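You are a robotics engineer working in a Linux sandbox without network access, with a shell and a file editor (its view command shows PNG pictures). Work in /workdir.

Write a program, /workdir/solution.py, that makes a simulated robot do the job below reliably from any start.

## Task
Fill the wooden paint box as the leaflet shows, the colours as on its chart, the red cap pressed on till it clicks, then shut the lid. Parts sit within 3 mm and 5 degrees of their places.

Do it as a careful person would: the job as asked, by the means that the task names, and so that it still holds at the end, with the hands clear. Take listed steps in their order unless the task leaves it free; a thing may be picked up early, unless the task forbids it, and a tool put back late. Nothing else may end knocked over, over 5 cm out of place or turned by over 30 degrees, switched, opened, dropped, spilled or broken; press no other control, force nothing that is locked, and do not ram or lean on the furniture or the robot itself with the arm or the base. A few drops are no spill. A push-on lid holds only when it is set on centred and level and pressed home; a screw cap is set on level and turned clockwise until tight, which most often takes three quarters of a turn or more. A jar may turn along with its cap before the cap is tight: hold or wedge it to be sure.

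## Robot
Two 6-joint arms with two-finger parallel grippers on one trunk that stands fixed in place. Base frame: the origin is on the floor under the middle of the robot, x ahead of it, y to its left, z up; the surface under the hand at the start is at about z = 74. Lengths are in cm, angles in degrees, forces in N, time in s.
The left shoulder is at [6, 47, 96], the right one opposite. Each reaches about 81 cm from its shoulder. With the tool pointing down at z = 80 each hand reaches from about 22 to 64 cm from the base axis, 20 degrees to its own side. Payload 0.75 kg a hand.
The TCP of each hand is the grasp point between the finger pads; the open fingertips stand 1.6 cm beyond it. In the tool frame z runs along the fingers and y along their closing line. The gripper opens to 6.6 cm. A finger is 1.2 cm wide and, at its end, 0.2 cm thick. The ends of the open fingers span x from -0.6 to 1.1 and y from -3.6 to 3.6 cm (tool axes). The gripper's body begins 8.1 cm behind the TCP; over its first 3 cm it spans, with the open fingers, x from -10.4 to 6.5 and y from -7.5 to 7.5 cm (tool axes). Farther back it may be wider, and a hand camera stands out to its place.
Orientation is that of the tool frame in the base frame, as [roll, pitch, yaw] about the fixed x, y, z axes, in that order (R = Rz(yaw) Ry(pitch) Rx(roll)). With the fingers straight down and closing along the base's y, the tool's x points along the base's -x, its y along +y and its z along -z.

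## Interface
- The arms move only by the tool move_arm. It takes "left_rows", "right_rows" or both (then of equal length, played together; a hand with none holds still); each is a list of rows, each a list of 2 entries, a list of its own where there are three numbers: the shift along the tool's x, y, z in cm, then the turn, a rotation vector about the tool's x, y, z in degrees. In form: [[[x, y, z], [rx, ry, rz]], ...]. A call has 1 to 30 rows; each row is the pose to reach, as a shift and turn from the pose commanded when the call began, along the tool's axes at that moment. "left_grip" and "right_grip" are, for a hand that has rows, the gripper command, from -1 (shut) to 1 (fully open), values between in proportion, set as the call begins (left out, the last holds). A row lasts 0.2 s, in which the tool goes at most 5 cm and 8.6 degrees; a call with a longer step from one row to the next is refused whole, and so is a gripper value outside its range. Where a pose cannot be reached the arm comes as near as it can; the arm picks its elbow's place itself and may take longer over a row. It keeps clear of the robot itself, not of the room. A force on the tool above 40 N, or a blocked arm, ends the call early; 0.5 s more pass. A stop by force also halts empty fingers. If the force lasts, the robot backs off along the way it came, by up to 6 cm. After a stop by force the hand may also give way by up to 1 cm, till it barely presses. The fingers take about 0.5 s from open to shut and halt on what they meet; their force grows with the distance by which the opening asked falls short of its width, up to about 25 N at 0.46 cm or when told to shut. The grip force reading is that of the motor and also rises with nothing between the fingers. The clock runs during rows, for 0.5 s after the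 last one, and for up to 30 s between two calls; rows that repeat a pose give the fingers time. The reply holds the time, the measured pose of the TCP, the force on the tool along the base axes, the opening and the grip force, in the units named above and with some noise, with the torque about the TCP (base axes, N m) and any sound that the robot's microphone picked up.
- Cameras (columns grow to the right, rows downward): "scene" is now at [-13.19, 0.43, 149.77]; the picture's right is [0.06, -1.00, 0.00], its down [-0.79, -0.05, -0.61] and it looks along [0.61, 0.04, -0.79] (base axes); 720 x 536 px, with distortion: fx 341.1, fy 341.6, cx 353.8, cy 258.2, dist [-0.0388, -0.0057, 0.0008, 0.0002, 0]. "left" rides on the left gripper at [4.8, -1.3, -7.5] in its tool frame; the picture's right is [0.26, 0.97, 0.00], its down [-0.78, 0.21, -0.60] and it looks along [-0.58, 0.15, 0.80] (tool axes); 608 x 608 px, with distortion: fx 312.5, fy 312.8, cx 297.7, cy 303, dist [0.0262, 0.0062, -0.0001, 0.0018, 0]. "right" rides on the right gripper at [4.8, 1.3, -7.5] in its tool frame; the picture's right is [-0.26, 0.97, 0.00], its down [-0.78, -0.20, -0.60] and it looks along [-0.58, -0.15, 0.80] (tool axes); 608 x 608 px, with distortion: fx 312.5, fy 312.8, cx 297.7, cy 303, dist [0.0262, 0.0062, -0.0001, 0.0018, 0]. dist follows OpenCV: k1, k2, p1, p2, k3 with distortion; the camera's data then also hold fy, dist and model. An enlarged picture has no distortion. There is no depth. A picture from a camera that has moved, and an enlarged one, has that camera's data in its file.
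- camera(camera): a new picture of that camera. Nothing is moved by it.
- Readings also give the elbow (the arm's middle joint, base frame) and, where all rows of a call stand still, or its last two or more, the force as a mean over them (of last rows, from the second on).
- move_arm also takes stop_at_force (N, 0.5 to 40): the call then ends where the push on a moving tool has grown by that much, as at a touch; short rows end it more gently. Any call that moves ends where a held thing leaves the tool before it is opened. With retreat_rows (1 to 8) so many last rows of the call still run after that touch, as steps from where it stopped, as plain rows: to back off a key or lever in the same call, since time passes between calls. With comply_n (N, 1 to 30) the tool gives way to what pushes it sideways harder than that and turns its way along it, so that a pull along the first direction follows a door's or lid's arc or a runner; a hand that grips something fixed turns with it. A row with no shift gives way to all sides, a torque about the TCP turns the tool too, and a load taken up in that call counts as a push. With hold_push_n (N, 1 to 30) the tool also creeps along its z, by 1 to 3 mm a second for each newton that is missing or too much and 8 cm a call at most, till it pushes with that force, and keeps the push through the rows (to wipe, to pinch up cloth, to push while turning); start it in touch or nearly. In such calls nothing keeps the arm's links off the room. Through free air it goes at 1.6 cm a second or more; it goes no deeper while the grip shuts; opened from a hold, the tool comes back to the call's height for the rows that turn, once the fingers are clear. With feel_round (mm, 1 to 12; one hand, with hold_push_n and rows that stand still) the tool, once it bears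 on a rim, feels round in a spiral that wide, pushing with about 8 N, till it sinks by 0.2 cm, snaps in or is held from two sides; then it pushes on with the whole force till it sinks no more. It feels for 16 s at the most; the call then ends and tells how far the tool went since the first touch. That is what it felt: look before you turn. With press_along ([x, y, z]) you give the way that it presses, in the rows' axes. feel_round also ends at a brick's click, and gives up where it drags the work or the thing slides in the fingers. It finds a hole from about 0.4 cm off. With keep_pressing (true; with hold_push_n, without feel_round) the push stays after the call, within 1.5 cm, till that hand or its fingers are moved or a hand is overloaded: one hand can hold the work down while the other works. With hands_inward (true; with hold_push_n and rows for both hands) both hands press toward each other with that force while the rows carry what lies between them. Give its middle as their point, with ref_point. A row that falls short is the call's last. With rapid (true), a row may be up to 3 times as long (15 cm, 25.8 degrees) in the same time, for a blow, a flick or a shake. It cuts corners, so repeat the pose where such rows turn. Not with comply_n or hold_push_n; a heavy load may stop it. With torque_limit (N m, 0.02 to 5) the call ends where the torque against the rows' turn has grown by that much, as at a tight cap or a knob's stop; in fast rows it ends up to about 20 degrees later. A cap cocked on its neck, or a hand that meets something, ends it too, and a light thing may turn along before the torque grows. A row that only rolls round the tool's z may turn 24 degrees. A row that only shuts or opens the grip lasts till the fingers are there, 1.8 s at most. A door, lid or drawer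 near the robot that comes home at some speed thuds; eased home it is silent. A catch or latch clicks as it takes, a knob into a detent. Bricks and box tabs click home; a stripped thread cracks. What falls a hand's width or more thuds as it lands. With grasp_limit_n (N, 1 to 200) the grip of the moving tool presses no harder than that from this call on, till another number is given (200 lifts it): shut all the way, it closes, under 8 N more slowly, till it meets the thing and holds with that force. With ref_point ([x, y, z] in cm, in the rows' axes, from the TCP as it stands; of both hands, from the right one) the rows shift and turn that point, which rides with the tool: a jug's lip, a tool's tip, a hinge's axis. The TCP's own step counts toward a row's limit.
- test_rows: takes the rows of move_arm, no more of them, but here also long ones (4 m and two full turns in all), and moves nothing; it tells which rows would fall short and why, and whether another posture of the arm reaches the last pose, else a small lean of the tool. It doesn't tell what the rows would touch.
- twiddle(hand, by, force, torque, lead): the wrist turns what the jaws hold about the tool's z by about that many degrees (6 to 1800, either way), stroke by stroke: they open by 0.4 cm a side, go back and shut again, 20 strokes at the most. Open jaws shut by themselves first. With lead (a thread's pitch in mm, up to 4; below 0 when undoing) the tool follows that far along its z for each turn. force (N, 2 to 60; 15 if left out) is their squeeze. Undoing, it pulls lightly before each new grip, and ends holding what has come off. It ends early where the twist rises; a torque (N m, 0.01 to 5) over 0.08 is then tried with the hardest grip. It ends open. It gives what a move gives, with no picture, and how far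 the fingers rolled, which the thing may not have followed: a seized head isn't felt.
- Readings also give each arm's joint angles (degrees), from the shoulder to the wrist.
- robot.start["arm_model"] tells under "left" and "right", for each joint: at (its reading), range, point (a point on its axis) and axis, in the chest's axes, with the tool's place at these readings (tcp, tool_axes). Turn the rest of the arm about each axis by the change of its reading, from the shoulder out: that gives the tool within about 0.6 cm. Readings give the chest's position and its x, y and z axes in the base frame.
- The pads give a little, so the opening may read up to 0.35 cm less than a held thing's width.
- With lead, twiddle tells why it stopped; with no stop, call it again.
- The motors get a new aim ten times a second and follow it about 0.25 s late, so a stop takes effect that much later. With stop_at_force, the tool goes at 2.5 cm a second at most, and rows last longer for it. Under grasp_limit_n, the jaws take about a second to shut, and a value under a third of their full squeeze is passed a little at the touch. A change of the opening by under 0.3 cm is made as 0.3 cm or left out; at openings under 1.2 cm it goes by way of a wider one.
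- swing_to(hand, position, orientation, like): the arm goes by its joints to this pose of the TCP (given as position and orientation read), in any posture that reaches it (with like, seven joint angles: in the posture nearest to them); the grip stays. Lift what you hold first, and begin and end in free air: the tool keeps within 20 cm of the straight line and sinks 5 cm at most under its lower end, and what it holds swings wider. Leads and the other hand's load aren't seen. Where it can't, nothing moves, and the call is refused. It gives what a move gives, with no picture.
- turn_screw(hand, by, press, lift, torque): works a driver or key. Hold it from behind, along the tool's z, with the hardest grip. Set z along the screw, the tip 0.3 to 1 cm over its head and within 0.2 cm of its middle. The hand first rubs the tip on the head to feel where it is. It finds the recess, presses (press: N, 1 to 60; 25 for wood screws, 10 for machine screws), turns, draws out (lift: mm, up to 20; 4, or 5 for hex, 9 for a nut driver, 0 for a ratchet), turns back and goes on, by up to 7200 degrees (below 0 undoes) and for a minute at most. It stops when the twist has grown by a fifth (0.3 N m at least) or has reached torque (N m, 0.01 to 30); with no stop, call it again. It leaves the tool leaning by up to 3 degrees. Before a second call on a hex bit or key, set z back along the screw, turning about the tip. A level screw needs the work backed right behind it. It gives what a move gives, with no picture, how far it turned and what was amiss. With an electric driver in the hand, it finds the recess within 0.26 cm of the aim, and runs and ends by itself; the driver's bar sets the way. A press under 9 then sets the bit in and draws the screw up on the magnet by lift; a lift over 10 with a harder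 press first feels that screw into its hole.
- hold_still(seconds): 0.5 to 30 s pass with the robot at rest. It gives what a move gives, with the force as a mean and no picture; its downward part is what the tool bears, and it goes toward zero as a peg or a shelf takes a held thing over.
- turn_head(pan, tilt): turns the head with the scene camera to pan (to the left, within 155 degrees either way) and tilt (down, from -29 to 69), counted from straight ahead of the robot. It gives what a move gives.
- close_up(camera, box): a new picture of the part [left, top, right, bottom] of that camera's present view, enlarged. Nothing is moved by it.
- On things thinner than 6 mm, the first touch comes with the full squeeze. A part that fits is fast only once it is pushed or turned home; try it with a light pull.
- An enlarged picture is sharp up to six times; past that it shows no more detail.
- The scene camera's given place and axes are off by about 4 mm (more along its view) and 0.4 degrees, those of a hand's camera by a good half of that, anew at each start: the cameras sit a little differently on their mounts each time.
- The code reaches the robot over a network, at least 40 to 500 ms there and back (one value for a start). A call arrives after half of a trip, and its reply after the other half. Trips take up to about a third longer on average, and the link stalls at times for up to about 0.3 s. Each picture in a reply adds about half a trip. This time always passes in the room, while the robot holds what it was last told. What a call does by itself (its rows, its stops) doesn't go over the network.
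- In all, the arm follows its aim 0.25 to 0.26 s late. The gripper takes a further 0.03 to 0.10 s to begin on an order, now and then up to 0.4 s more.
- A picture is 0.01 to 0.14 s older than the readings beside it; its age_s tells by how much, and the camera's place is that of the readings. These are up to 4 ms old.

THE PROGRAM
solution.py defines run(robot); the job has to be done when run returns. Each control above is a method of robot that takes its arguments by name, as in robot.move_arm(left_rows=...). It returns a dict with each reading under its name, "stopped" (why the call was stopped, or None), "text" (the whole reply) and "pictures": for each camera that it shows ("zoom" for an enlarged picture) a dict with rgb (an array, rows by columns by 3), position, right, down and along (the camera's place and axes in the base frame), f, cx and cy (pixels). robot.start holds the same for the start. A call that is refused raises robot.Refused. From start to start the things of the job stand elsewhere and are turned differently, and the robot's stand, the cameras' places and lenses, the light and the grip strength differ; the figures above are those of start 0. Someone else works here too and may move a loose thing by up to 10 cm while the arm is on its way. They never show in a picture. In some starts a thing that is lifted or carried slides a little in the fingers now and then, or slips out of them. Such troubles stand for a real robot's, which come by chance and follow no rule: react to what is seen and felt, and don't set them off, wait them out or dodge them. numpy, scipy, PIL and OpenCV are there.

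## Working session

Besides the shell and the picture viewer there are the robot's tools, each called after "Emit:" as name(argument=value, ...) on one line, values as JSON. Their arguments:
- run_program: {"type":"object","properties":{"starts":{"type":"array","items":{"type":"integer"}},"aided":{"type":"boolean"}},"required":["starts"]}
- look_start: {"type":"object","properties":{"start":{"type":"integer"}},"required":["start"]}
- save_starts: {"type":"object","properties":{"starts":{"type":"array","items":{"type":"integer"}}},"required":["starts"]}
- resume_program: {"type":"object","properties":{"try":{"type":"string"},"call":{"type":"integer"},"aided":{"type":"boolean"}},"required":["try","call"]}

Start 0 reads:
clock: 0.0
left_position: [33.78, 24.7, 107.87]
left_orientation: [179.2, -0.8, 179.9]
left_contact_force: [0.7, -0.6, 0.5]
left_torque: [0.02, 0.02, 0.05]
left_width: 6.6
left_finger_force: 0.0
left_joint angles: [38.8, 0.3, 0.0, 86.1, -0.1, 94.8, 38.7]
left_elbow: [10.69, 43.21, 126.0]
right_position: [34.95, -3.86, 99.18]
right_orientation: [-179.0, -0.8, -179.5]
right_contact_force: [-0.4, 0.0, -0.2]
right_torque: [-0.01, 0.01, 0.02]
right_width: 6.6
right_finger_force: 0.1
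right_joint angles: [56.1, 36.1, 0.0, 49.3, 0.1, 95.9, 55.5]
right_elbow: [18.61, -28.3, 116.71]
chest position: [-0.01, -0.0, 96.0]
chest axes: [[1.0, 0.0004, 0.0], [-0.0004, 1.0, 0.0], [0.0, 0.0, 1.0]]
head pan, tilt: [3.3, 52.6]
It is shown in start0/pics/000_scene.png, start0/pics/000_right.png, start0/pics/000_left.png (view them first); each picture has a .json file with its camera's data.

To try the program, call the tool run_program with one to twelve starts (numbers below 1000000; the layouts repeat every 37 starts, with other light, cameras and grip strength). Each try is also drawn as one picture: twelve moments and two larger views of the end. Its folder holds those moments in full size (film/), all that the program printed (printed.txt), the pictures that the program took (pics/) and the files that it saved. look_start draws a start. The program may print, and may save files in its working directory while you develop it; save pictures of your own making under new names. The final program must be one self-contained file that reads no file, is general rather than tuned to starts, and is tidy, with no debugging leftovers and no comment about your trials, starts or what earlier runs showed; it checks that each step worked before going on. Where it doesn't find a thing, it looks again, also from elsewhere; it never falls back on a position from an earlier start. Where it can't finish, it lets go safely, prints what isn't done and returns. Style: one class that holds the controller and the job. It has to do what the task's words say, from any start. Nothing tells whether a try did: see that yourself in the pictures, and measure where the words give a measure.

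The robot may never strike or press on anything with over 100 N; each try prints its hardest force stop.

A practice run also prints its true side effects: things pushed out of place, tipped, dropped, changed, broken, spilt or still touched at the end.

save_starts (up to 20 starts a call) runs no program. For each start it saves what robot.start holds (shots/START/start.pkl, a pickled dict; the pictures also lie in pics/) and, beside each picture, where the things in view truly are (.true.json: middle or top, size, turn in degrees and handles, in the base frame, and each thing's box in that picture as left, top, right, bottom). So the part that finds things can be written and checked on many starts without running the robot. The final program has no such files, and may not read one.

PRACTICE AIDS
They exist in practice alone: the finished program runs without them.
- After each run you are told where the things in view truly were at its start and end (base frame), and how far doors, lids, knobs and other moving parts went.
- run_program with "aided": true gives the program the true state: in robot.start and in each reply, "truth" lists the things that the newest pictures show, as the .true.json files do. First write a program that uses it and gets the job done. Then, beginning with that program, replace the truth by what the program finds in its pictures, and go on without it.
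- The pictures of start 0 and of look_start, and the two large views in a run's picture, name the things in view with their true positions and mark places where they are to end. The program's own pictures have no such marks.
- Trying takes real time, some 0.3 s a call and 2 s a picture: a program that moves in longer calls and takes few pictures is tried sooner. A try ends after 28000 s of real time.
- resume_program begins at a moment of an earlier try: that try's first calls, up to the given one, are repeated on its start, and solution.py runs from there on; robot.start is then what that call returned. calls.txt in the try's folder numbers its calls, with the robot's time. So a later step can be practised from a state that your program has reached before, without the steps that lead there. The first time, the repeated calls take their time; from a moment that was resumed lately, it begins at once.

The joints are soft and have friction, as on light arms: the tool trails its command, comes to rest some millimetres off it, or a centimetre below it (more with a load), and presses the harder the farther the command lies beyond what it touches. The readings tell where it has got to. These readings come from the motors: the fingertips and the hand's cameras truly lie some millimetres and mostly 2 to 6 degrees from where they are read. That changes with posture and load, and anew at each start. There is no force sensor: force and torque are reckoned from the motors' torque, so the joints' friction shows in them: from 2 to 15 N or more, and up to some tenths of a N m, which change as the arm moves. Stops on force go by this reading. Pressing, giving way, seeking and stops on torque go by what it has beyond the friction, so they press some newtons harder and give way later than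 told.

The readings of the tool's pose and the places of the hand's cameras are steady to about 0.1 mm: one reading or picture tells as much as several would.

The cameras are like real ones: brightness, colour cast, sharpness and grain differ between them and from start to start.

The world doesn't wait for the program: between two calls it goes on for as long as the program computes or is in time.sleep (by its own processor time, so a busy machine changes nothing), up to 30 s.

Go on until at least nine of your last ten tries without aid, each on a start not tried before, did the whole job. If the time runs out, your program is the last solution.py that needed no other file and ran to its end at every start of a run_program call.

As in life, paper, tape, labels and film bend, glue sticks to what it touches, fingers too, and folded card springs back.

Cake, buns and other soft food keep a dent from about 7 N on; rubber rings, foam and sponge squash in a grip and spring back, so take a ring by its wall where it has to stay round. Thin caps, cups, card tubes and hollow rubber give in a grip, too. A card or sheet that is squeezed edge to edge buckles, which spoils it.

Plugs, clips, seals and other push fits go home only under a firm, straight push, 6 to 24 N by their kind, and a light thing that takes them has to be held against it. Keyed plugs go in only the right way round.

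```bash
cd /workdir; ls -laR . | head -50; cat start0/pics/*.json; nproc; free -g
```

```text
.:
total 16
drwxr-xr-x  4 agent agent 4096 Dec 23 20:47 .
drwxr-xr-x 22 root  root  4096 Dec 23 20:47 ..
drwxr-xr-x  2 agent agent 4096 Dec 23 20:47 pics
drwxr-xr-x  3 agent agent 4096 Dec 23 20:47 start0

./pics:
total 8
drwxr-xr-x 2 agent agent 4096 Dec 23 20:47 .
drwxr-xr-x 4 agent agent 4096 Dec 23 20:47 ..

./start0:
total 12
drwxr-xr-x 3 agent agent 4096 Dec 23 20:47 .
drwxr-xr-x 4 agent agent 4096 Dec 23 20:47 ..
drwxr-xr-x 2 agent agent 4096 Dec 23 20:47 pics

./start0/pics:
total 1724
drwxr-xr-x 2 agent agent   4096 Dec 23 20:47 .
drwxr-xr-x 3 agent agent   4096 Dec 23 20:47 ..
-rw-r--r-- 1 agent agent    274 Jan  1  1970 000_left.json
-rw-r--r-- 1 agent agent 604718 Jan  1  1970 000_left.png
-rw-r--r-- 1 agent agent    276 Jan  1  1970 000_right.json
-rw-r--r-- 1 agent agent 557746 Jan  1  1970 000_right.png
-rw-r--r-- 1 agent agent    275 Jan  1  1970 000_scene.json
-rw-r--r-- 1 agent agent 574871 Jan  1  1970 000_scene.png
{"position": [29.13, 23.31, 115.47], "right": [-0.2552, 0.9667, 0.0181], "down": [0.7851, 0.1963, 0.5874], "along": [0.5643, 0.1642, -0.8091], "f": 312.5, "cx": 297.7, "cy": 303.0, "fy": 312.8, "dist": [0.0262, 0.0062, -0.0001, 0.0018, 0], "model": "radial", "age_s": 0.025}{"position": [30.23, -2.46, 106.72], "right": [0.2463, 0.9689, -0.0211], "down": [0.7866, -0.1872, 0.5884], "along": [0.5661, -0.1615, -0.8083], "f": 312.5, "cx": 297.7, "cy": 303.0, "fy": 312.8, "dist": [0.0262, 0.0062, -0.0001, 0.0018, 0], "model": "radial", "age_s": 0.052}{"position": [-13.19, 0.43, 149.77], "right": [0.0582, -0.9983, 0.0], "down": [-0.7931, -0.0462, -0.6073], "along": [0.6062, 0.0354, -0.7945], "f": 341.1, "cx": 353.8, "cy": 258.2, "fy": 341.6, "dist": [-0.0388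, -0.0057, 0.0008, 0.0002, 0], "model": "radial", "age_s": 0.053}2
               total        used        free      shared  buff/cache   available
Mem:               3           0           3           0           0           3
Swap:              0           0           0
```

View /workdir/start0/pics/000_scene.png

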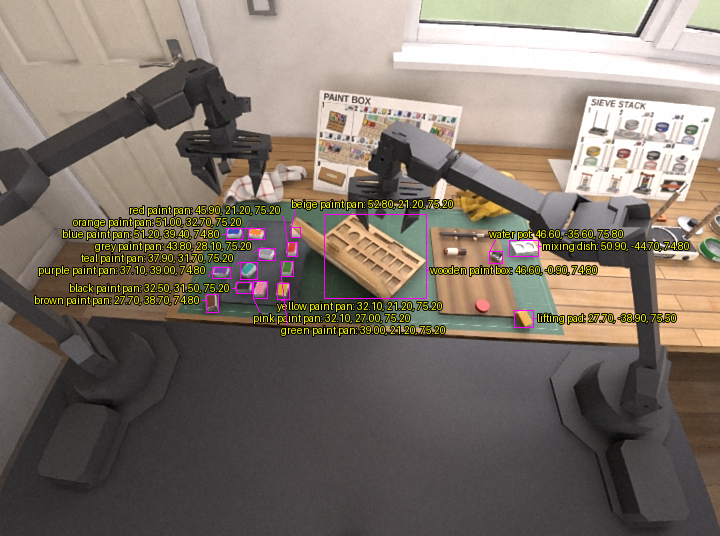

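View /workdir/start0/pics/000_right.png

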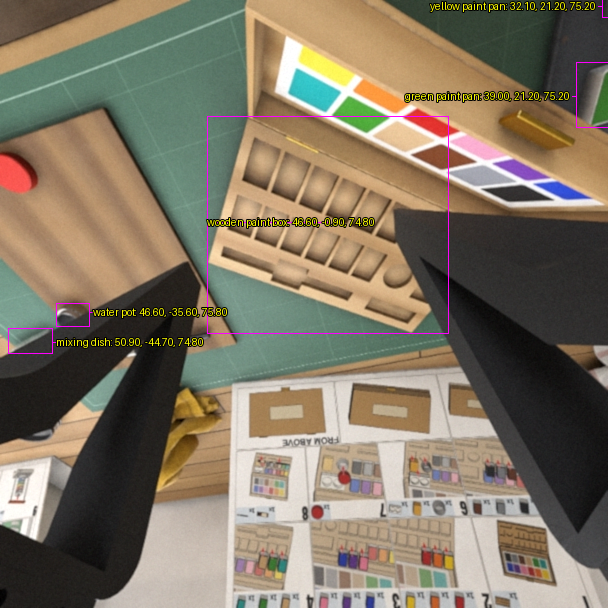

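View /workdir/start0/pics/000_left.png

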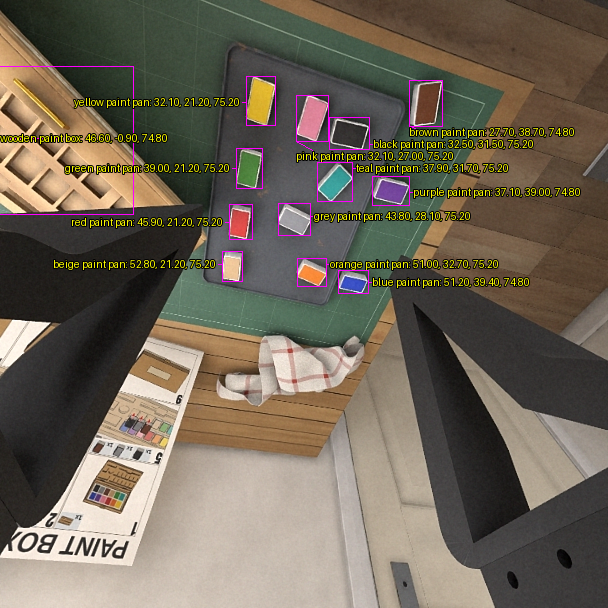

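Emit:
save_starts(starts=[0,1,2,3,4,5,6,7,8,9,10,11,12,13,14,15,16,17,18,19])

```text
shots/0: start.pkl, pics/000_scene.true.json, pics/000_right.true.json, pics/000_left.true.json
shots/1: start.pkl, pics/000_scene.true.json, pics/000_right.true.json, pics/000_left.true.json
shots/2: start.pkl, pics/000_scene.true.json, pics/000_right.true.json, pics/000_left.true.json
shots/3: start.pkl, pics/000_scene.true.json, pics/000_right.true.json, pics/000_left.true.json
shots/4: start.pkl, pics/000_scene.true.json, pics/000_right.true.json, pics/000_left.true.json
shots/5: start.pkl, pics/000_scene.true.json, pics/000_right.true.json, pics/000_left.true.json
shots/6: start.pkl, pics/000_scene.true.json, pics/000_right.true.json, pics/000_left.true.json
shots/7: start.pkl, pics/000_scene.true.json, pics/000_right.true.json, pics/000_left.true.json
shots/8: start.pkl, pics/000_scene.true.json, pics/000_right.true.json, pics/000_left.true.json
shots/9: start.pkl, pics/000_scene.true.json, pics/000_right.true.json, pics/000_left.true.json
shots/10: start.pkl, pics/000_scene.true.json, pics/000_right.true.json, pics/000_left.true.json
shots/11: start.pkl, pics/000_scene.true.json, pics/000_right.true.json, pics/000_left.true.json
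shots/12: start.pkl, pics/000_scene.true.json, pics/000_right.true.json, pics/000_left.true.json
shots/13: start.pkl, pics/000_scene.true.json, pics/000_right.true.json, pics/000_left.true.json
shots/14: start.pkl, pics/000_scene.true.json, pics/000_right.true.json, pics/000_left.true.json
shots/15: start.pkl, pics/000_scene.true.json, pics/000_right.true.json, pics/000_left.true.json
shots/16: start.pkl, pics/000_scene.true.json, pics/000_right.true.json, pics/000_left.true.json
shots/17: start.pkl, pics/000_scene.true.json, pics/000_right.true.json, pics/000_left.true.json
shots/18: start.pkl, pics/000_scene.true.json, pics/000_right.true.json, pics/000_left.true.json
shots/19: start.pkl, pics/000_scene.true.json, pics/000_right.true.json, pics/000_left.true.json
```

Emit:
look_start(start=1)

```text
clock: 0.0
left_position: [45.21, 25.65, 97.5]
left_orientation: [179.4, -1.2, 179.8]
left_contact_force: [-0.5, 0.4, -0.3]
left_torque: [0.01, -0.04, 0.01]
left_width: 6.6
left_finger_force: 0.1
left_joint angles: [28.6, 19.3, 0.0, 80.1, 0.0, 82.0, 28.3]
left_elbow: [19.6, 39.58, 122.39]
right_position: [37.81, -17.53, 99.46]
right_orientation: [-179.1, -0.9, -179.7]
right_contact_force: [0.9, 0.4, 0.0]
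right_torque: [0.0, -0.01, -0.01]
right_width: 6.6
right_finger_force: 0.1
right_joint angles: [42.8, 16.1, 0.0, 81.1, 0.0, 84.1, 42.5]
right_elbow: [16.3, -37.5, 123.19]
chest position: [-0.02, -0.0, 96.01]
chest axes: [[1.0, 0.0, 0.0], [0.0, 1.0, 0.0], [0.0, 0.0, 1.0]]
head pan, tilt: [-6.4, 58.9]
pictures: runs/002_start1/pics/000_scene.png, runs/002_start1/pics/000_right.png, runs/002_start1/pics/000_left.png
```

```bash
cd /workdir; cat shots/0/pics/000_scene.true.json; echo; cat shots/0/pics/000_right.true.json; echo; python3 -c "
import pickle
d=pickle.load(open('shots/0/start.pkl','rb'))
for k,v in d.items():
    if k=='pictures':
        for c,p in v.items(): print(c,{a:(b if a!='rgb' else b.shape) for a,b in p.items()})
    else: print(k,':',v)
"; python3 -V; pip list 2>/dev/null
```

```text
{"time_s": 0.0, "things": [{"name": "wooden paint box", "centre": [46.6, -0.9, 74.8], "size": [27.0, 15.0, 1.7], "yaw": 51.0, "tilt": 0, "foot_top_z": [74.0, 75.7], "box": [324, 214, 426, 298]}, {"name": "yellow paint pan", "centre": [32.1, 21.2, 75.2], "size": [2.4, 3.8, 1.7], "yaw": -92.0, "tilt": 0, "foot_top_z": [74.4, 76.1], "box": [277, 283, 289, 299]}, {"name": "orange paint pan", "centre": [51.0, 32.7, 75.2], "size": [2.4, 3.8, 1.7], "yaw": 168.0, "tilt": 0, "foot_top_z": [74.4, 76.1], "box": [248, 228, 264, 239]}, {"name": "red paint pan", "centre": [45.9, 21.2, 75.2], "size": [2.4, 3.8, 1.7], "yaw": -88.0, "tilt": 0, "foot_top_z": [74.4, 76.1], "box": [287, 242, 297, 256]}, {"name": "pink paint pan", "centre": [32.1, 27.0, 75.2], "size": [2.4, 3.8, 1.7], "yaw": -93.0, "tilt": 0, "foot_top_z": [74.4, 76.1], "box": [253, 281, 267, 298]}, {"name": "purple paint pan", "centre": [37.1, 39.0, 74.8], "size": [2.4, 3.8, 1.7], "yaw": 2.0, "tilt": 0, "foot_top_z": [74.0,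 75.7], "box": [212, 267, 230, 278]}, {"name": "blue paint pan", "centre": [51.2, 39.4, 74.8], "size": [2.4, 3.8, 1.7], "yaw": 0.0, "tilt": 0, "foot_top_z": [74.0, 75.7], "box": [226, 228, 242, 239]}, {"name": "teal paint pan", "centre": [37.9, 31.7, 75.2], "size": [2.4, 3.8, 1.7], "yaw": 64.0, "tilt": 0, "foot_top_z": [74.4, 76.1], "box": [240, 262, 257, 279]}, {"name": "green paint pan", "centre": [39.0, 21.2, 75.2], "size": [2.4, 3.8, 1.7], "yaw": -90.0, "tilt": 0, "foot_top_z": [74.4, 76.1], "box": [281, 261, 293, 276]}, {"name": "beige paint pan", "centre": [52.8, 21.2, 75.2], "size": [2.4, 3.8, 1.7], "yaw": -86.0, "tilt": 0, "foot_top_z": [74.4, 76.1], "box": [291, 227, 300, 237]}, {"name": "brown paint pan", "centre": [27.7, 38.7, 74.8], "size": [2.4, 3.8, 1.7], "yaw": -70.0, "tilt": 0, "foot_top_z": [74.0, 75.7], "box": [206, 294, 218, 312]}, {"name": "grey paint pan", "centre": [43.8, 28.1, 75.2], "size": [2.4, 3.8, 1.7], "yaw": -12.0, "tilt": 0, "foot_top_z": [74.4, 76.1], "box": [258, 248, 275, 260]}, {"name": "black paint pan", "centre": [32.5, 31.5, 75.2], "size": [2.4, 3.8, 1.7], "yaw": 4.0, "tilt": 0, "foot_top_z": [74.4, 76.1], "box": [236, 282, 252, 293]}, {"name": "mixing dish", "centre": [50.9, -44.7, 74.8], "size": [6.6, 3.8, 1.7], "yaw": -78.0, "tilt": 0, "foot_top_z": [74.0, 75.7], "box": [509, 240, 538, 256]}, {"name": "lifting pad", "centre": [27.7, -38.9, 75.5], "size": [2.6, 3.8, 1.9], "yaw": -62.0, "tilt": 21, "foot_top_z": [73.9, 77.0], "box": [514, 310, 533, 327]}, {"name": "water pot", "centre": [46.6, -35.6, 75.8], "size": [3.2, 3.2, 2.0], "yaw": -25.0, "tilt": 0, "foot_top_z": [74.8, 76.8], "box": [489, 251, 502, 263]}]}
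{"time_s": 0.0, "things": [{"name": "wooden paint box", "centre": [46.6, -0.9, 74.8], "size": [27.0, 15.0, 1.7], "yaw": 51.0, "tilt": 0, "foot_top_z": [74.0, 75.7], "box": [207, 116, 448, 333]}, {"name": "yellow paint pan", "centre": [32.1, 21.2, 75.2], "size": [2.4, 3.8, 1.7], "yaw": -92.0, "tilt": 0, "foot_top_z": [74.4, 76.1], "box": [602, -21, 623, 17]}, {"name": "orange paint pan", "centre": [51.0, 32.7, 75.2], "size": [2.4, 3.8, 1.7], "yaw": 168.0, "tilt": 0, "foot_top_z": [74.4, 76.1]}, {"name": "red paint pan", "centre": [45.9, 21.2, 75.2], "size": [2.4, 3.8, 1.7], "yaw": -88.0, "tilt": 0, "foot_top_z": [74.4, 76.1]}, {"name": "pink paint pan", "centre": [32.1, 27.0, 75.2], "size": [2.4, 3.8, 1.7], "yaw": -93.0, "tilt": 0, "foot_top_z": [74.4, 76.1]}, {"name": "purple paint pan", "centre": [37.1, 39.0, 74.8], "size": [2.4, 3.8, 1.7], "yaw": 2.0, "tilt": 0, "foot_top_z": [74.0, 75.7]}, {"name": "blue paint pan", "centre": [51.2, 39.4, 74.8], "size": [2.4, 3.8, 1.7], "yaw": 0.0, "tilt": 0, "foot_top_z": [74.0, 75.7]}, {"name": "teal paint pan", "centre": [37.9, 31.7, 75.2], "size": [2.4, 3.8, 1.7], "yaw": 64.0, "tilt": 0, "foot_top_z": [74.4, 76.1]}, {"name": "green paint pan", "centre": [39.0, 21.2, 75.2], "size": [2.4, 3.8, 1.7], "yaw": -90.0, "tilt": 0, "foot_top_z": [74.4, 76.1], "box": [576, 62, 617, 127]}, {"name": "beige paint pan", "centre": [52.8, 21.2, 75.2], "size": [2.4, 3.8, 1.7], "yaw": -86.0, "tilt": 0, "foot_top_z": [74.4, 76.1]}, {"name": "brown paint pan", "centre": [27.7, 38.7, 74.8], "size": [2.4, 3.8, 1.7], "yaw": -70.0, "tilt": 0, "foot_top_z": [74.0, 75.7]}, {"name": "grey paint pan", "centre": [43.8, 28.1, 75.2], "size": [2.4, 3.8, 1.7], "yaw": -12.0, "tilt": 0, "foot_top_z": [74.4, 76.1]}, {"name": "black paint pan", "centre": [32.5, 31.5,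 75.2], "size": [2.4, 3.8, 1.7], "yaw": 4.0, "tilt": 0, "foot_top_z": [74.4, 76.1]}, {"name": "mixing dish", "centre": [50.9, -44.7, 74.8], "size": [6.6, 3.8, 1.7], "yaw": -78.0, "tilt": 0, "foot_top_z": [74.0, 75.7], "box": [8, 328, 52, 353]}, {"name": "lifting pad", "centre": [27.7, -38.9, 75.5], "size": [2.6, 3.8, 1.9], "yaw": -62.0, "tilt": 21, "foot_top_z": [73.9, 77.0]}, {"name": "water pot", "centre": [46.6, -35.6, 75.8], "size": [3.2, 3.2, 2.0], "yaw": -25.0, "tilt": 0, "foot_top_z": [74.8, 76.8], "box": [56, 303, 89, 326]}]}
stopped : None
text : clock: 0.0
left_position: [33.78, 24.7, 107.87]
left_orientation: [179.2, -0.8, 179.9]
left_contact_force: [0.7, -0.6, 0.5]
left_torque: [0.02, 0.02, 0.05]
left_width: 6.6
left_finger_force: 0.0
left_joint angles: [38.8, 0.3, 0.0, 86.1, -0.1, 94.8, 38.7]
left_elbow: [10.69, 43.21, 126.0]
right_position: [34.95, -3.86, 99.18]
right_orientation: [-179.0, -0.8, -179.5]
right_contact_force: [-0.4, 0.0, -0.2]
right_torque: [-0.01, 0.01, 0.02]
right_width: 6.6
right_finger_force: 0.1
right_joint angles: [56.1, 36.1, 0.0, 49.3, 0.1, 95.9, 55.5]
right_elbow: [18.61, -28.3, 116.71]
chest position: [-0.01, -0.0, 96.0]
chest axes: [[1.0, 0.0004, 0.0], [-0.0004, 1.0, 0.0], [0.0, 0.0, 1.0]]
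head pan, tilt: [3.3, 52.6]
clock : 0.0
left_position : [33.78, 24.7, 107.87]
left_orientation : [179.2, -0.8, 179.9]
left_contact_force : [0.7, -0.6, 0.5]
left_torque : [0.02, 0.02, 0.05]
left_width : 6.6
left_finger_force : 0.0
left_joint angles : [38.8, 0.3, 0.0, 86.1, -0.1, 94.8, 38.7]
left_elbow : [10.69, 43.21, 126.0]
right_position : [34.95, -3.86, 99.18]
right_orientation : [-179.0, -0.8, -179.5]
right_contact_force : [-0.4, 0.0, -0.2]
right_torque : [-0.01, 0.01, 0.02]
right_width : 6.6
right_finger_force : 0.1
right_joint angles : [56.1, 36.1, 0.0, 49.3, 0.1, 95.9, 55.5]
right_elbow : [18.61, -28.3, 116.71]
chest position : [-0.01, -0.0, 96.0]
chest axes : [[1.0, 0.0004, 0.0], [-0.0004, 1.0, 0.0], [0.0, 0.0, 1.0]]
head pan, tilt : [3.3, 52.6]
scene {'position': array([-13.19,   0.43, 149.77]), 'right': array([ 0.0582, -0.9983,  0.    ]), 'down': array([-0.7931, -0.0462, -0.6073]), 'along': array([ 0.6062,  0.0354, -0.7945]), 'f': 341.1, 'cx': 353.8, 'cy': 258.2, 'fy': 341.6, 'dist': array([-0.0388, -0.0057,  0.0008,  0.0002,  0.    ]), 'model': 'radial', 'age_s': 0.053, 'rgb': (536, 720, 3)}
right {'position': array([ 30.23,  -2.46, 106.72]), 'right': array([ 0.2463,  0.9689, -0.0211]), 'down': array([ 0.7866, -0.1872,  0.5884]), 'along': array([ 0.5661, -0.1615, -0.8083]), 'f': 312.5, 'cx': 297.7, 'cy': 303.0, 'fy': 312.8, 'dist': array([ 0.0262,  0.0062, -0.0001,  0.0018,  0.    ]), 'model': 'radial', 'age_s': 0.052, 'rgb': (608, 608, 3)}
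left {'position': array([ 29.13,  23.31, 115.47]), 'right': array([-0.2552,  0.9667,  0.0181]), 'down': array([0.7851, 0.1963, 0.5874]), 'along': array([ 0.5643,  0.1642, -0.8091]), 'f': 312.5, 'cx': 297.7, 'cy': 303.0, 'fy': 312.8, 'dist': array([ 0.0262,  0.0062, -0.0001,  0.0018,  0.    ]), 'model': 'radial', 'age_s': 0.025, 'rgb': (608, 608, 3)}
arm_model : {'left': {'at': [38.82, 0.29, 0.01, 86.12, -0.09, 94.78, 38.67], 'range': [[-175.0, 175.0], [-104.0, 70.0], [0.0, 0.0], [2.0, 178.0], [-175.0, 175.0], [-105.0, 126.0], [-175.0, 175.0]], 'point': [[6.0, 47.0, -4.8], [6.0, 47.0, 0.0], [6.0, 47.0, 0.0], [10.76, 43.17, 29.97], [26.31, 30.66, 31.22], [34.08, 24.4, 31.85], [33.92, 24.55, 21.38]], 'axis': [[0.0, 0.0, -1.0], [0.6269, 0.7791, 0.0], [0.0, 0.0, 0.0], [0.6269, 0.7791, 0.0], [-0.7776, 0.6257, -0.0626], [0.6268, 0.7792, 0.0015], [0.0153, -0.0142, 0.9998]], 'slides': [False, False, False, False, False, False, False], 'tcp': [33.79, 24.69, 11.88], 'tool_axes': [[-0.9999, 0.0016, 0.0145], [0.0018, 0.9999, 0.0142], [-0.0145, 0.0142, -0.9998]]}, 'right': {'at': [56.09, 36.14, 0.0, 49.25, 0.13, 95.94, 55.55], 'range': [[-175.0, 175.0], [-104.0, 70.0], [0.0, 0.0], [2.0, 178.0], [-175.0, 175.0], [-105.0, 126.0], [-175.0, 175.0]], 'point': [[6.0, -47.0, -4.81], [6.0, -47.0, 0.0], [6.0, -47.0, 0.0], [18.55, -28.32, 20.72], [29.67, -11.78, 22.32], [35.23, -3.51, 23.13], [35.08, -3.7, 12.65]], 'axis': [[0.0, 0.0, 1.0], [-0.83, 0.5578, 0.0], [0.0, 0.0, 0.0], [-0.83, 0.5578, 0.0], [0.556, 0.8273, 0.0803], [-0.83, 0.5577, 0.0022], [-0.0148, -0.018, -0.9997]], 'slides': [False, False, False, False, False, False, False], 'tcp': [34.95, -3.87, 3.16], 'tool_axes': [[-0.9999, -0.0088, 0.0142], [-0.009, 0.9998, -0.0179], [-0.014, -0.018, -0.9997]]}}
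Python 3.13.15
```

View /workdir/runs/002_start1/pics/000_scene.png

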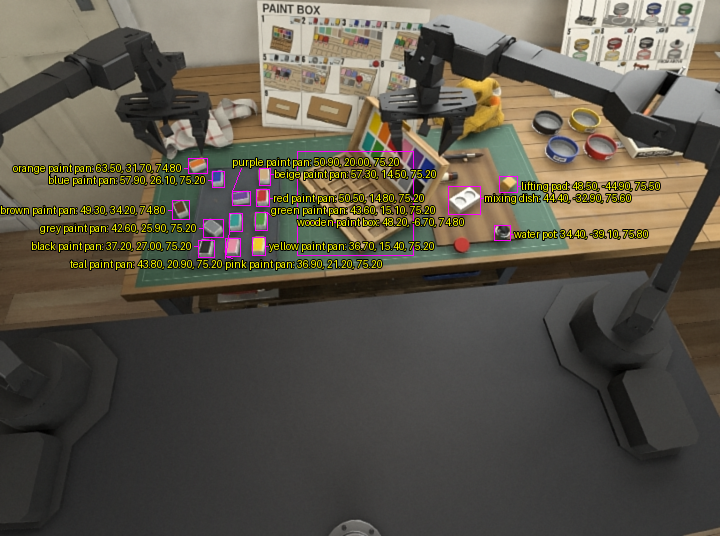

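Emit:
save_starts(starts=[20,21,22,23,24,25,26,27,28,29,30,31,32,33,34,35,36])

```text
shots/20: start.pkl, pics/000_scene.true.json, pics/000_right.true.json, pics/000_left.true.json
shots/21: start.pkl, pics/000_scene.true.json, pics/000_right.true.json, pics/000_left.true.json
shots/22: start.pkl, pics/000_scene.true.json, pics/000_right.true.json, pics/000_left.true.json
shots/23: start.pkl, pics/000_scene.true.json, pics/000_right.true.json, pics/000_left.true.json
shots/24: start.pkl, pics/000_scene.true.json, pics/000_right.true.json, pics/000_left.true.json
shots/25: start.pkl, pics/000_scene.true.json, pics/000_right.true.json, pics/000_left.true.json
shots/26: start.pkl, pics/000_scene.true.json, pics/000_right.true.json, pics/000_left.true.json
shots/27: start.pkl, pics/000_scene.true.json, pics/000_right.true.json, pics/000_left.true.json
shots/28: start.pkl, pics/000_scene.true.json, pics/000_right.true.json, pics/000_left.true.json
shots/29: start.pkl, pics/000_scene.true.json, pics/000_right.true.json, pics/000_left.true.json
shots/30: start.pkl, pics/000_scene.true.json, pics/000_right.true.json, pics/000_left.true.json
shots/31: start.pkl, pics/000_scene.true.json, pics/000_right.true.json, pics/000_left.true.json
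shots/32: start.pkl, pics/000_scene.true.json, pics/000_right.true.json, pics/000_left.true.json
shots/33: start.pkl, pics/000_scene.true.json, pics/000_right.true.json, pics/000_left.true.json
shots/34: start.pkl, pics/000_scene.true.json, pics/000_right.true.json, pics/000_left.true.json
shots/35: start.pkl, pics/000_scene.true.json, pics/000_right.true.json, pics/000_left.true.json
shots/36: start.pkl, pics/000_scene.true.json, pics/000_right.true.json, pics/000_left.true.json
```

```bash
cd /workdir; mkdir -p view tools; cat > tools/sheet.py <<'E'
import pickle, json, numpy as np, cv2
from PIL import Image
ims=[]
for s in range(37):
    d=pickle.load(open(f'shots/{s}/start.pkl','rb'))
    im=d['pictures']['scene']['rgb'].copy()
    t=json.load(open(f'shots/{s}/pics/000_scene.true.json'))['things']
    b=[x for x in t if x['name']=='wooden paint box'][0]
    print(s,b['centre'],b['size'],b['yaw'],len(t),d['head pan, tilt'],d['left_position'],d['right_position'], set(x['name'] for x in t if 'pan' not in x['name']))
    im=np.ascontiguousarray(im[0:380,60:660])
    cv2.putText(im,str(s),(5,30),0,1,(255,0,0),2)
    ims.append(im)
while len(ims)%9: ims.append(ims[0]*0)
for k in range(len(ims)//9):
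    a=ims[k*9:k*9+9]
    Image.fromarray(np.vstack([np.hstack(a[i*3:i*3+3]) for i in range(3)])).save(f'view/sheet{k}.png')
E
python3 tools/sheet.py; python3 -c "import cv2,scipy,numpy;print(cv2.__version__,scipy.__version__,numpy.__version__)"; python3 -c "import matplotlib" ; python3 -c "import mujoco"; python3 -c "import sklearn"; python3 -c "import torch"; which gcc g++
```

```text
0 [46.6, -0.9, 74.8] [27.0, 15.0, 1.7] 51.0 16 [3.3, 52.6] [33.78, 24.7, 107.87] [34.95, -3.86, 99.18] {'lifting pad', 'water pot', 'mixing dish', 'wooden paint box'}
1 [48.2, -6.7, 74.8] [27.0, 15.0, 1.7] -151.0 16 [-6.4, 58.9] [45.21, 25.65, 97.5] [37.81, -17.53, 99.46] {'lifting pad', 'water pot', 'mixing dish', 'wooden paint box'}
2 [42.6, -1.0, 74.8] [27.0, 15.0, 1.7] -114.0 16 [5.8, 47.6] [35.71, 21.7, 100.92] [33.82, -9.73, 100.65] {'lifting pad', 'water pot', 'mixing dish', 'wooden paint box'}
3 [49.5, 9.4, 74.8] [27.0, 15.0, 1.7] -18.0 16 [6.9, 51.0] [41.93, 42.53, 103.71] [28.7, -1.11, 103.01] {'travel brush', 'mixing dish', 'wooden paint box', 'water pot', 'lifting pad'}
4 [41.9, -1.2, 74.8] [27.0, 15.0, 1.7] -143.0 16 [7.2, 52.3] [34.78, 23.29, 104.02] [34.57, -6.6, 99.69] {'lifting pad', 'water pot', 'mixing dish', 'wooden paint box'}
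5 [53.2, -5.0, 74.8] [27.0, 15.0, 1.7] 17.0 16 [-9.0, 45.7] [40.88, 28.41, 103.63] [34.15, -8.6, 98.11] {'lifting pad', 'water pot', 'mixing dish', 'wooden paint box'}
6 [42.1, 3.2, 74.8] [27.0, 15.0, 1.7] -6.0 16 [-9.4, 47.1] [34.81, 32.48, 104.43] [34.5, -6.9, 97.49] {'lifting pad', 'water pot', 'mixing dish', 'wooden paint box'}
7 [45.6, -1.2, 74.8] [27.0, 15.0, 1.7] 109.0 16 [-7.6, 44.9] [43.86, 32.41, 97.94] [28.48, -4.44, 104.63] {'lifting pad', 'water pot', 'mixing dish', 'wooden paint box'}
8 [49.2, -0.9, 74.8] [27.0, 15.0, 1.7] 115.0 16 [-13.4, 54.3] [32.3, 26.63, 105.68] [34.12, -8.66, 101.34] {'lifting pad', 'water pot', 'mixing dish', 'wooden paint box'}
9 [49.5, -14.6, 74.8] [27.0, 15.0, 1.7] 16.0 16 [-18.9, 53.5] [32.28, 14.63, 105.03] [40.49, -22.12, 100.04] {'lifting pad', 'water pot', 'mixing dish', 'wooden paint box'}
10 [47.5, -2.2, 74.8] [27.0, 15.0, 1.7] 104.0 16 [-6.7, 54.1] [35.58, 22.06, 105.6] [28.12, -6.54, 106.53] {'lifting pad', 'water pot', 'mixing dish', 'wooden paint box'}
11 [51.7, -5.5, 74.8] [27.0, 15.0, 1.7] 60.0 16 [-1.3, 41.8] [30.91, 17.36, 105.27] [32.43, -14.01, 102.97] {'lifting pad', 'water pot', 'mixing dish', 'wooden paint box'}
12 [57.7, -1.9, 74.8] [27.0, 15.0, 1.7] 173.0 16 [-7.2, 42.6] [36.07, 21.04, 102.32] [33.92, -9.62, 102.88] {'lifting pad', 'water pot', 'mixing dish', 'wooden paint box'}
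13 [57.2, -4.8, 74.8] [27.0, 15.0, 1.7] -88.0 16 [-4.0, 56.9] [31.84, 15.41, 106.09] [27.63, -8.31, 104.88] {'lifting pad', 'water pot', 'mixing dish', 'wooden paint box'}
14 [50.9, 3.3, 74.8] [27.0, 15.0, 1.7] 58.0 16 [-2.3, 61.5] [37.45, 33.25, 105.85] [35.04, -0.63, 94.99] {'lifting pad', 'water pot', 'mixing dish', 'wooden paint box'}
15 [50.1, -6.3, 74.8] [27.0, 15.0, 1.7] 168.0 16 [-15.0, 49.9] [32.87, 13.04, 102.59] [32.36, -14.01, 99.84] {'lifting pad', 'water pot', 'mixing dish', 'wooden paint box'}
16 [58.3, -2.2, 74.8] [27.0, 15.0, 1.7] 6.0 16 [-4.8, 56.2] [30.88, 17.35, 108.02] [34.65, -5.91, 98.97] {'lifting pad', 'water pot', 'mixing dish', 'wooden paint box'}
17 [47.0, -1.3, 74.8] [27.0, 15.0, 1.7] -52.0 16 [-15.6, 52.6] [30.92, 17.24, 106.21] [33.64, -10.61, 104.12] {'lifting pad', 'water pot', 'mixing dish', 'wooden paint box'}
18 [40.5, 4.3, 74.8] [27.0, 15.0, 1.7] -103.0 16 [9.6, 47.0] [39.88, 40.23, 106.24] [34.77, -5.38, 100.66] {'lifting pad', 'water pot', 'mixing dish', 'wooden paint box'}
19 [38.0, -6.8, 74.8] [27.0, 15.0, 1.7] -108.0 16 [-2.4, 50.1] [37.07, 19.17, 99.5] [27.78, -7.77, 104.42] {'lifting pad', 'water pot', 'mixing dish', 'wooden paint box'}
20 [55.2, 1.7, 74.8] [27.0, 15.0, 1.7] -8.0 16 [1.0, 51.9] [35.27, 22.35, 103.35] [27.67, -8.32, 104.98] {'lifting pad', 'water pot', 'mixing dish', 'wooden paint box'}
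21 [47.2, -1.6, 74.8] [27.0, 15.0, 1.7] 158.0 16 [-1.5, 42.1] [37.7, 26.4, 104.83] [34.57, -6.59, 102.3] {'lifting pad', 'water pot', 'mixing dish', 'wooden paint box'}
22 [55.8, -4.9, 74.8] [27.0, 15.0, 1.7] 107.0 16 [-4.5, 54.9] [36.06, 21.09, 101.43] [33.08, -12.23, 100.64] {'lifting pad', 'water pot', 'mixing dish', 'wooden paint box'}
23 [49.2, -6.3, 74.8] [27.0, 15.0, 1.7] -73.0 16 [3.1, 45.4] [35.73, 21.74, 100.55] [34.26, -7.97, 97.32] {'lifting pad', 'water pot', 'mixing dish', 'wooden paint box'}
24 [49.6, -1.5, 74.8] [27.0, 15.0, 1.7] -86.0 16 [-7.4, 51.5] [39.35, 24.37, 100.67] [34.05, -8.71, 98.07] {'lifting pad', 'water pot', 'mixing dish', 'wooden paint box'}
25 [54.1, -7.7, 74.8] [27.0, 15.0, 1.7] -166.0 16 [-3.0, 56.0] [37.82, 17.67, 97.44] [27.53, -8.78, 107.2] {'lifting pad', 'water pot', 'mixing dish', 'wooden paint box'}
26 [50.7, 4.5, 74.8] [27.0, 15.0, 1.7] 147.0 16 [8.9, 55.6] [33.3, 25.37, 104.69] [28.66, -2.33, 101.79] {'lifting pad', 'water pot', 'mixing dish', 'wooden paint box'}
27 [50.6, -3.8, 74.8] [27.0, 15.0, 1.7] -6.0 16 [3.6, 52.6] [41.81, 22.77, 99.92] [34.61, -6.51, 98.51] {'lifting pad', 'water pot', 'mixing dish', 'wooden paint box'}
28 [56.6, 3.3, 74.8] [27.0, 15.0, 1.7] 170.0 16 [1.4, 57.7] [34.54, 33.86, 97.96] [34.74, -5.39, 99.72] {'lifting pad', 'water pot', 'mixing dish', 'wooden paint box'}
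29 [56.0, 4.3, 74.8] [27.0, 15.0, 1.7] 116.0 16 [1.6, 45.6] [42.78, 33.93, 98.33] [34.87, -4.39, 99.32] {'lifting pad', 'water pot', 'mixing dish', 'wooden paint box'}
30 [56.7, 5.9, 74.8] [27.0, 15.0, 1.7] 0.0 16 [5.7, 43.8] [34.1, 28.47, 102.38] [28.71, -1.94, 106.59] {'lifting pad', 'water pot', 'mixing dish', 'wooden paint box'}
31 [47.9, 5.2, 74.8] [27.0, 15.0, 1.7] -169.0 16 [-6.8, 47.8] [35.92, 29.75, 103.51] [28.66, -2.92, 106.01] {'lifting pad', 'water pot', 'mixing dish', 'wooden paint box'}
32 [53.2, -7.1, 74.8] [27.0, 15.0, 1.7] 178.0 16 [4.6, 39.2] [31.95, 15.31, 103.47] [33.66, -10.33, 97.81] {'lifting pad', 'water pot', 'mixing dish', 'wooden paint box'}
33 [58.3, -1.0, 74.8] [27.0, 15.0, 1.7] 111.0 16 [-6.7, 54.1] [39.36, 31.31, 98.59] [28.19, -5.89, 103.38] {'lifting pad', 'water pot', 'mixing dish', 'wooden paint box'}
34 [37.9, -10.7, 74.8] [27.0, 15.0, 1.7] -91.0 16 [-16.0, 53.8] [33.14, 12.33, 103.06] [31.88, -15.26, 104.75] {'lifting pad', 'water pot', 'mixing dish', 'wooden paint box'}
35 [45.5, 5.7, 74.8] [27.0, 15.0, 1.7] 8.0 16 [5.9, 60.5] [34.38, 36.69, 106.56] [34.85, -4.24, 100.42] {'lifting pad', 'water pot', 'mixing dish', 'wooden paint box'}
36 [44.7, -13.2, 74.8] [27.0, 15.0, 1.7] -89.0 16 [-2.0, 54.4] [41.86, 76.05, 96.47] [36.62, -19.99, 99.01] {'lifting pad', 'water pot', 'mixing dish', 'wooden paint box'}
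4.12.0 1.16.1 2.3.5Traceback (most recent call last):
  File "<string>", line 1, in <module>
    import matplotlib
ModuleNotFoundError: No module named 'matplotlib'
Traceback (most recent call last):
  File "<string>", line 1, in <module>
    import sklearn
ModuleNotFoundError: No module named 'sklearn'
Traceback (most recent call last):
  File "<string>", line 1, in <module>
    import torch
ModuleNotFoundError: No module named 'torch'
which: no gcc in (/usr/local/sbin:/usr/local/bin:/usr/sbin:/usr/bin:/sbin:/bin)
which: no g++ in (/usr/local/sbin:/usr/local/bin:/usr/sbin:/usr/bin:/sbin:/bin)
```

View /workdir/view/sheet0.png

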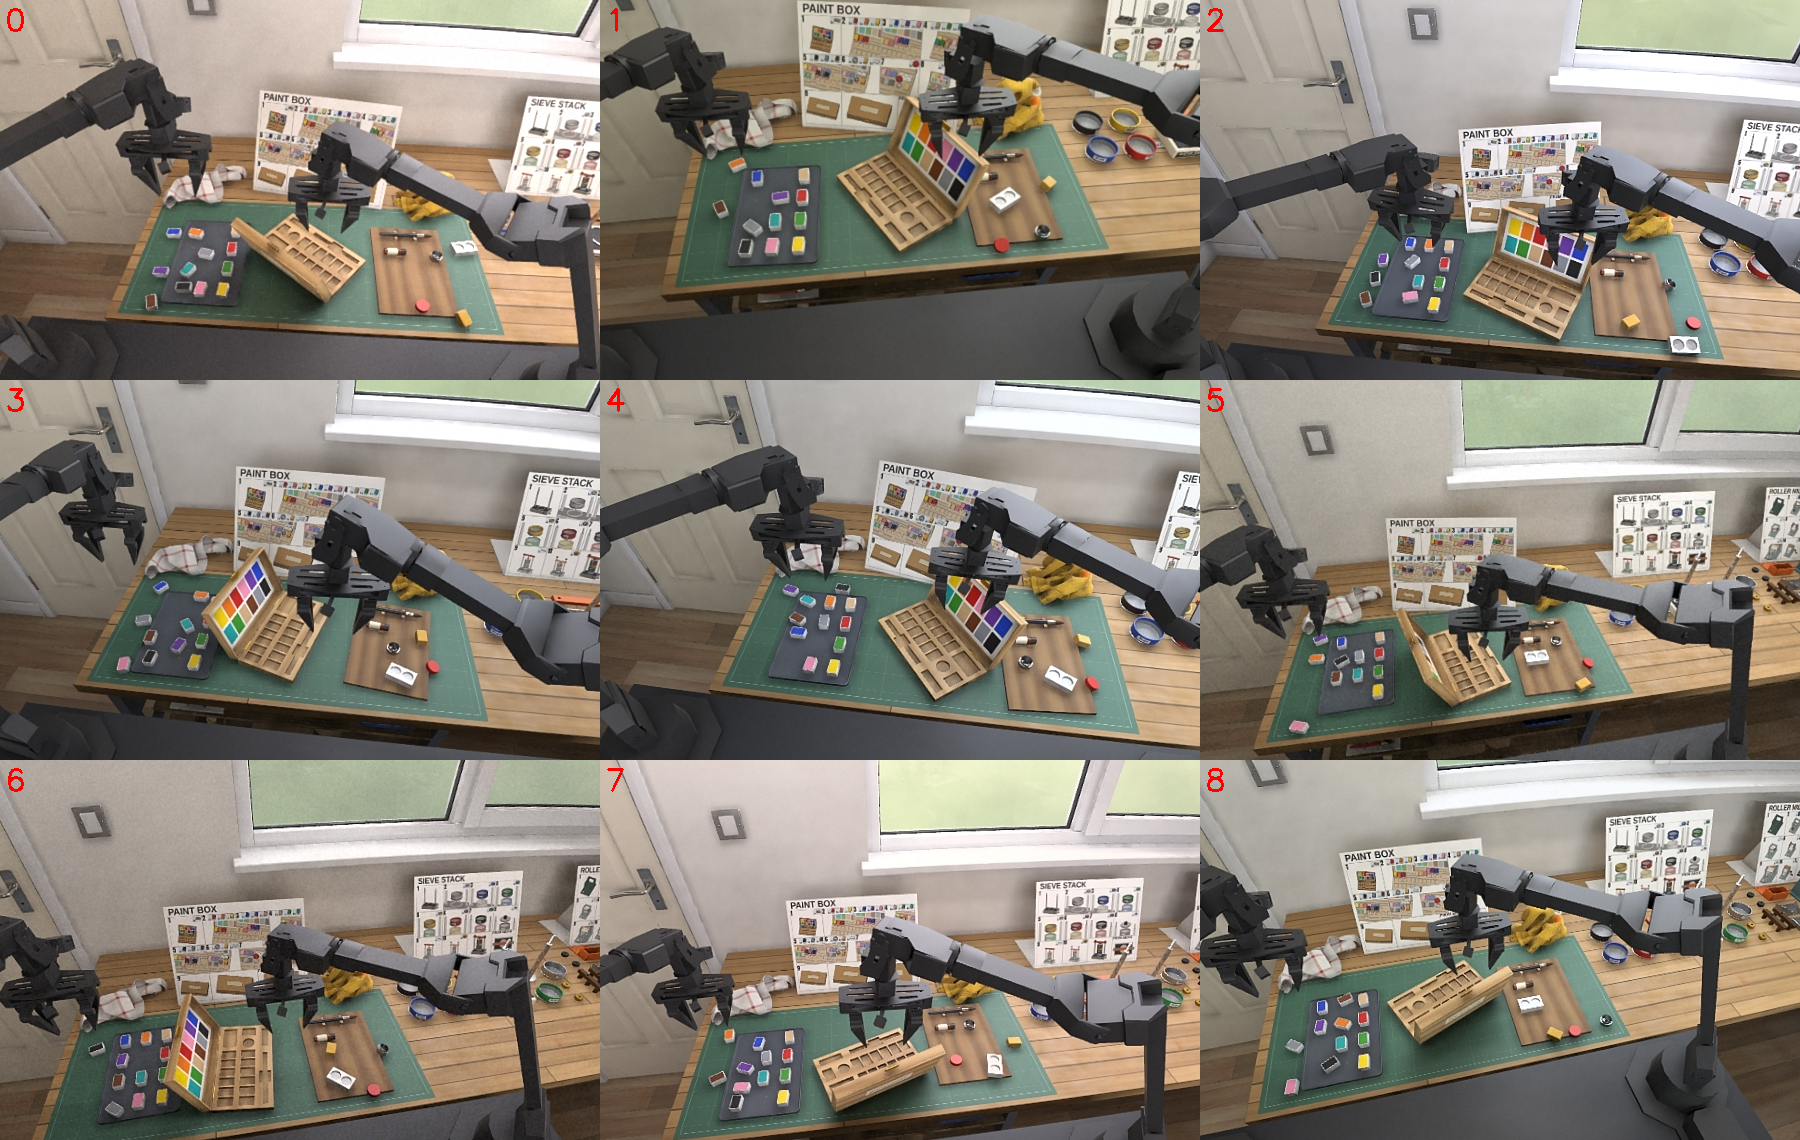

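View /workdir/view/sheet1.png

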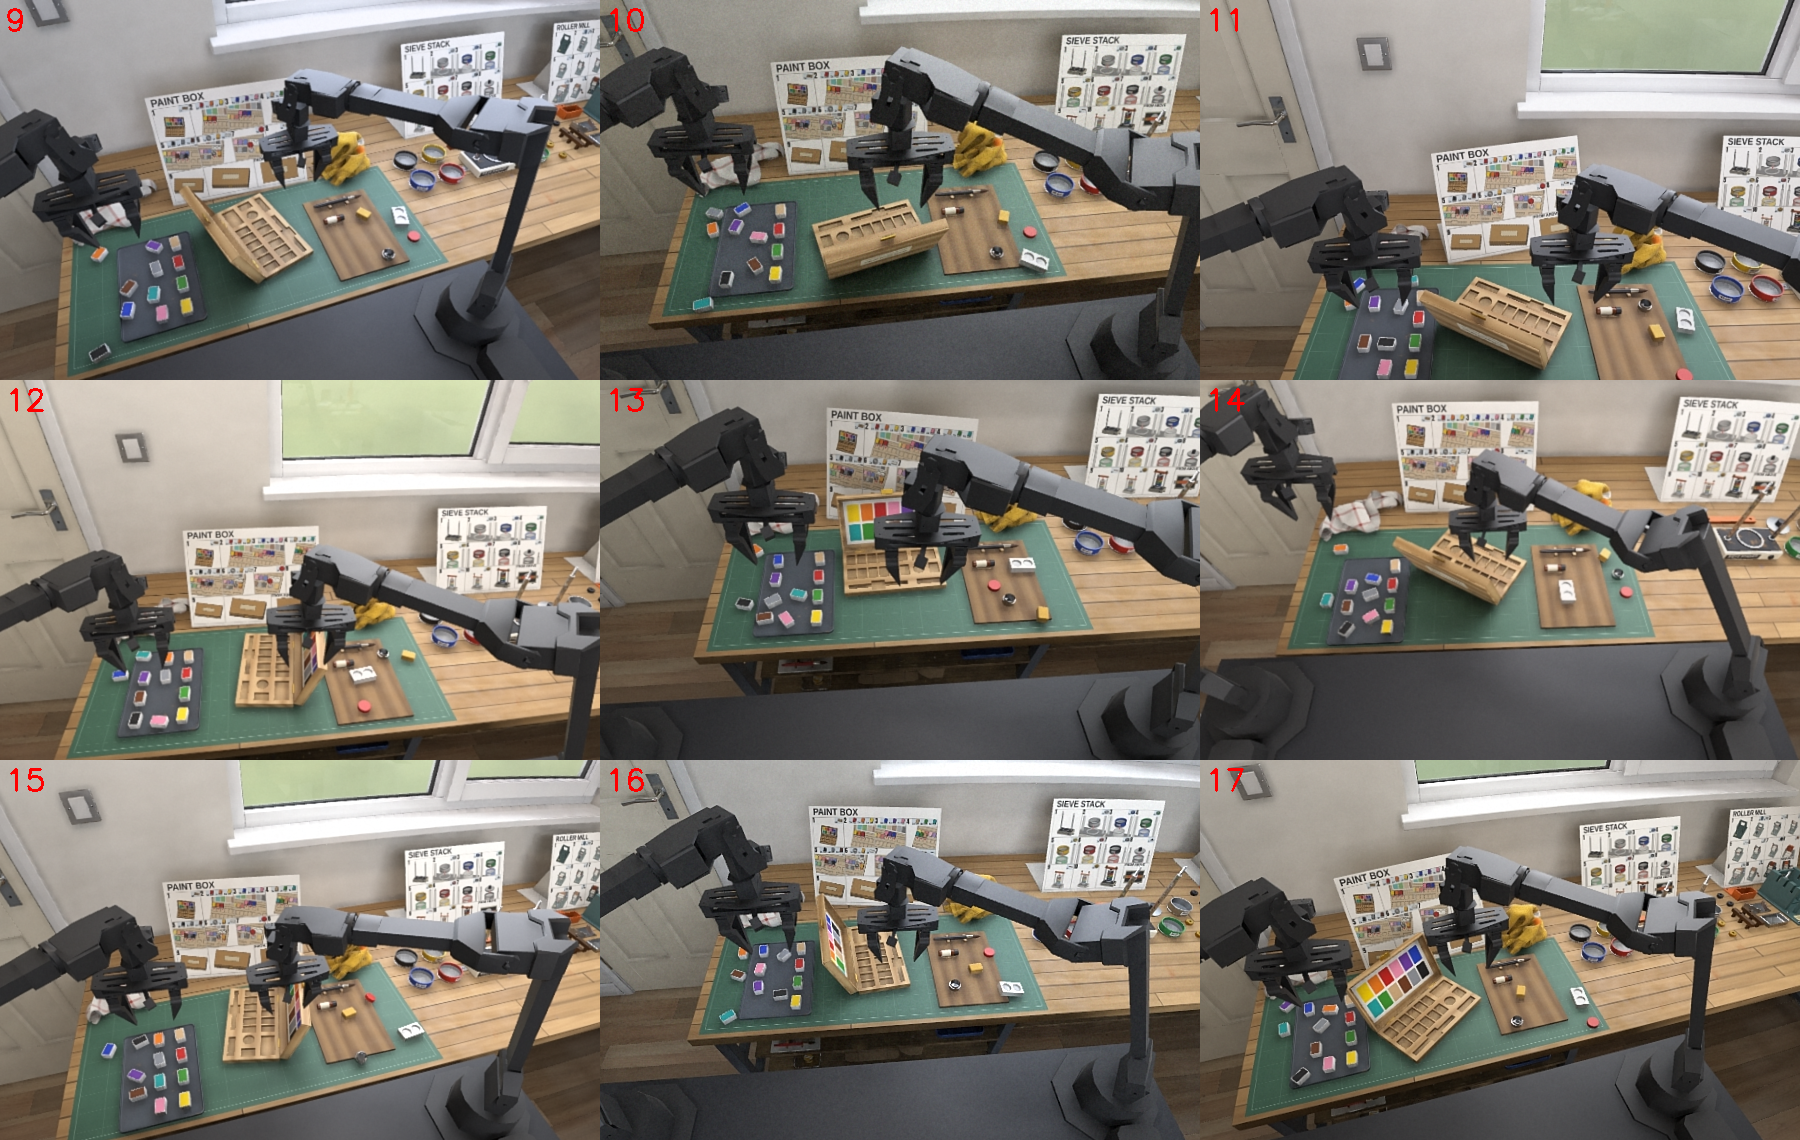

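```bash
cd /workdir; cat > solution.py <<'E'
import numpy as np
from scipy.spatial.transform import Rotation as Rot
from PIL import Image
def run(robot):
    s=robot.start
    print(s.get('truth'))
    print([a for a in dir(robot) if not a.startswith('_')])
    r=robot.swing_to(hand='right',position=[30,-45,105],orientation=[180,0,180])
    print(r['text'])
    r=robot.swing_to(hand='left',position=[30,45,105],orientation=[180,0,180])
    print(r['text'])
    r=robot.camera(camera='scene')
    print(r['text'])
    im=r['pictures']['scene']['rgb']
    for i,b in enumerate([[270,20,450,150],[275,25,365,90],[355,25,445,90],[275,80,365,145],[355,80,445,145],[285,100,415,230],[400,130,550,270],[160,140,290,270]]):
        r=robot.close_up(camera='scene',box=b)
        p=r['pictures']['zoom']
        print(r['text'],{a:(b if a!='rgb' else b.shape) for a,b in p.items()})
E
```

```text
(no output)
```

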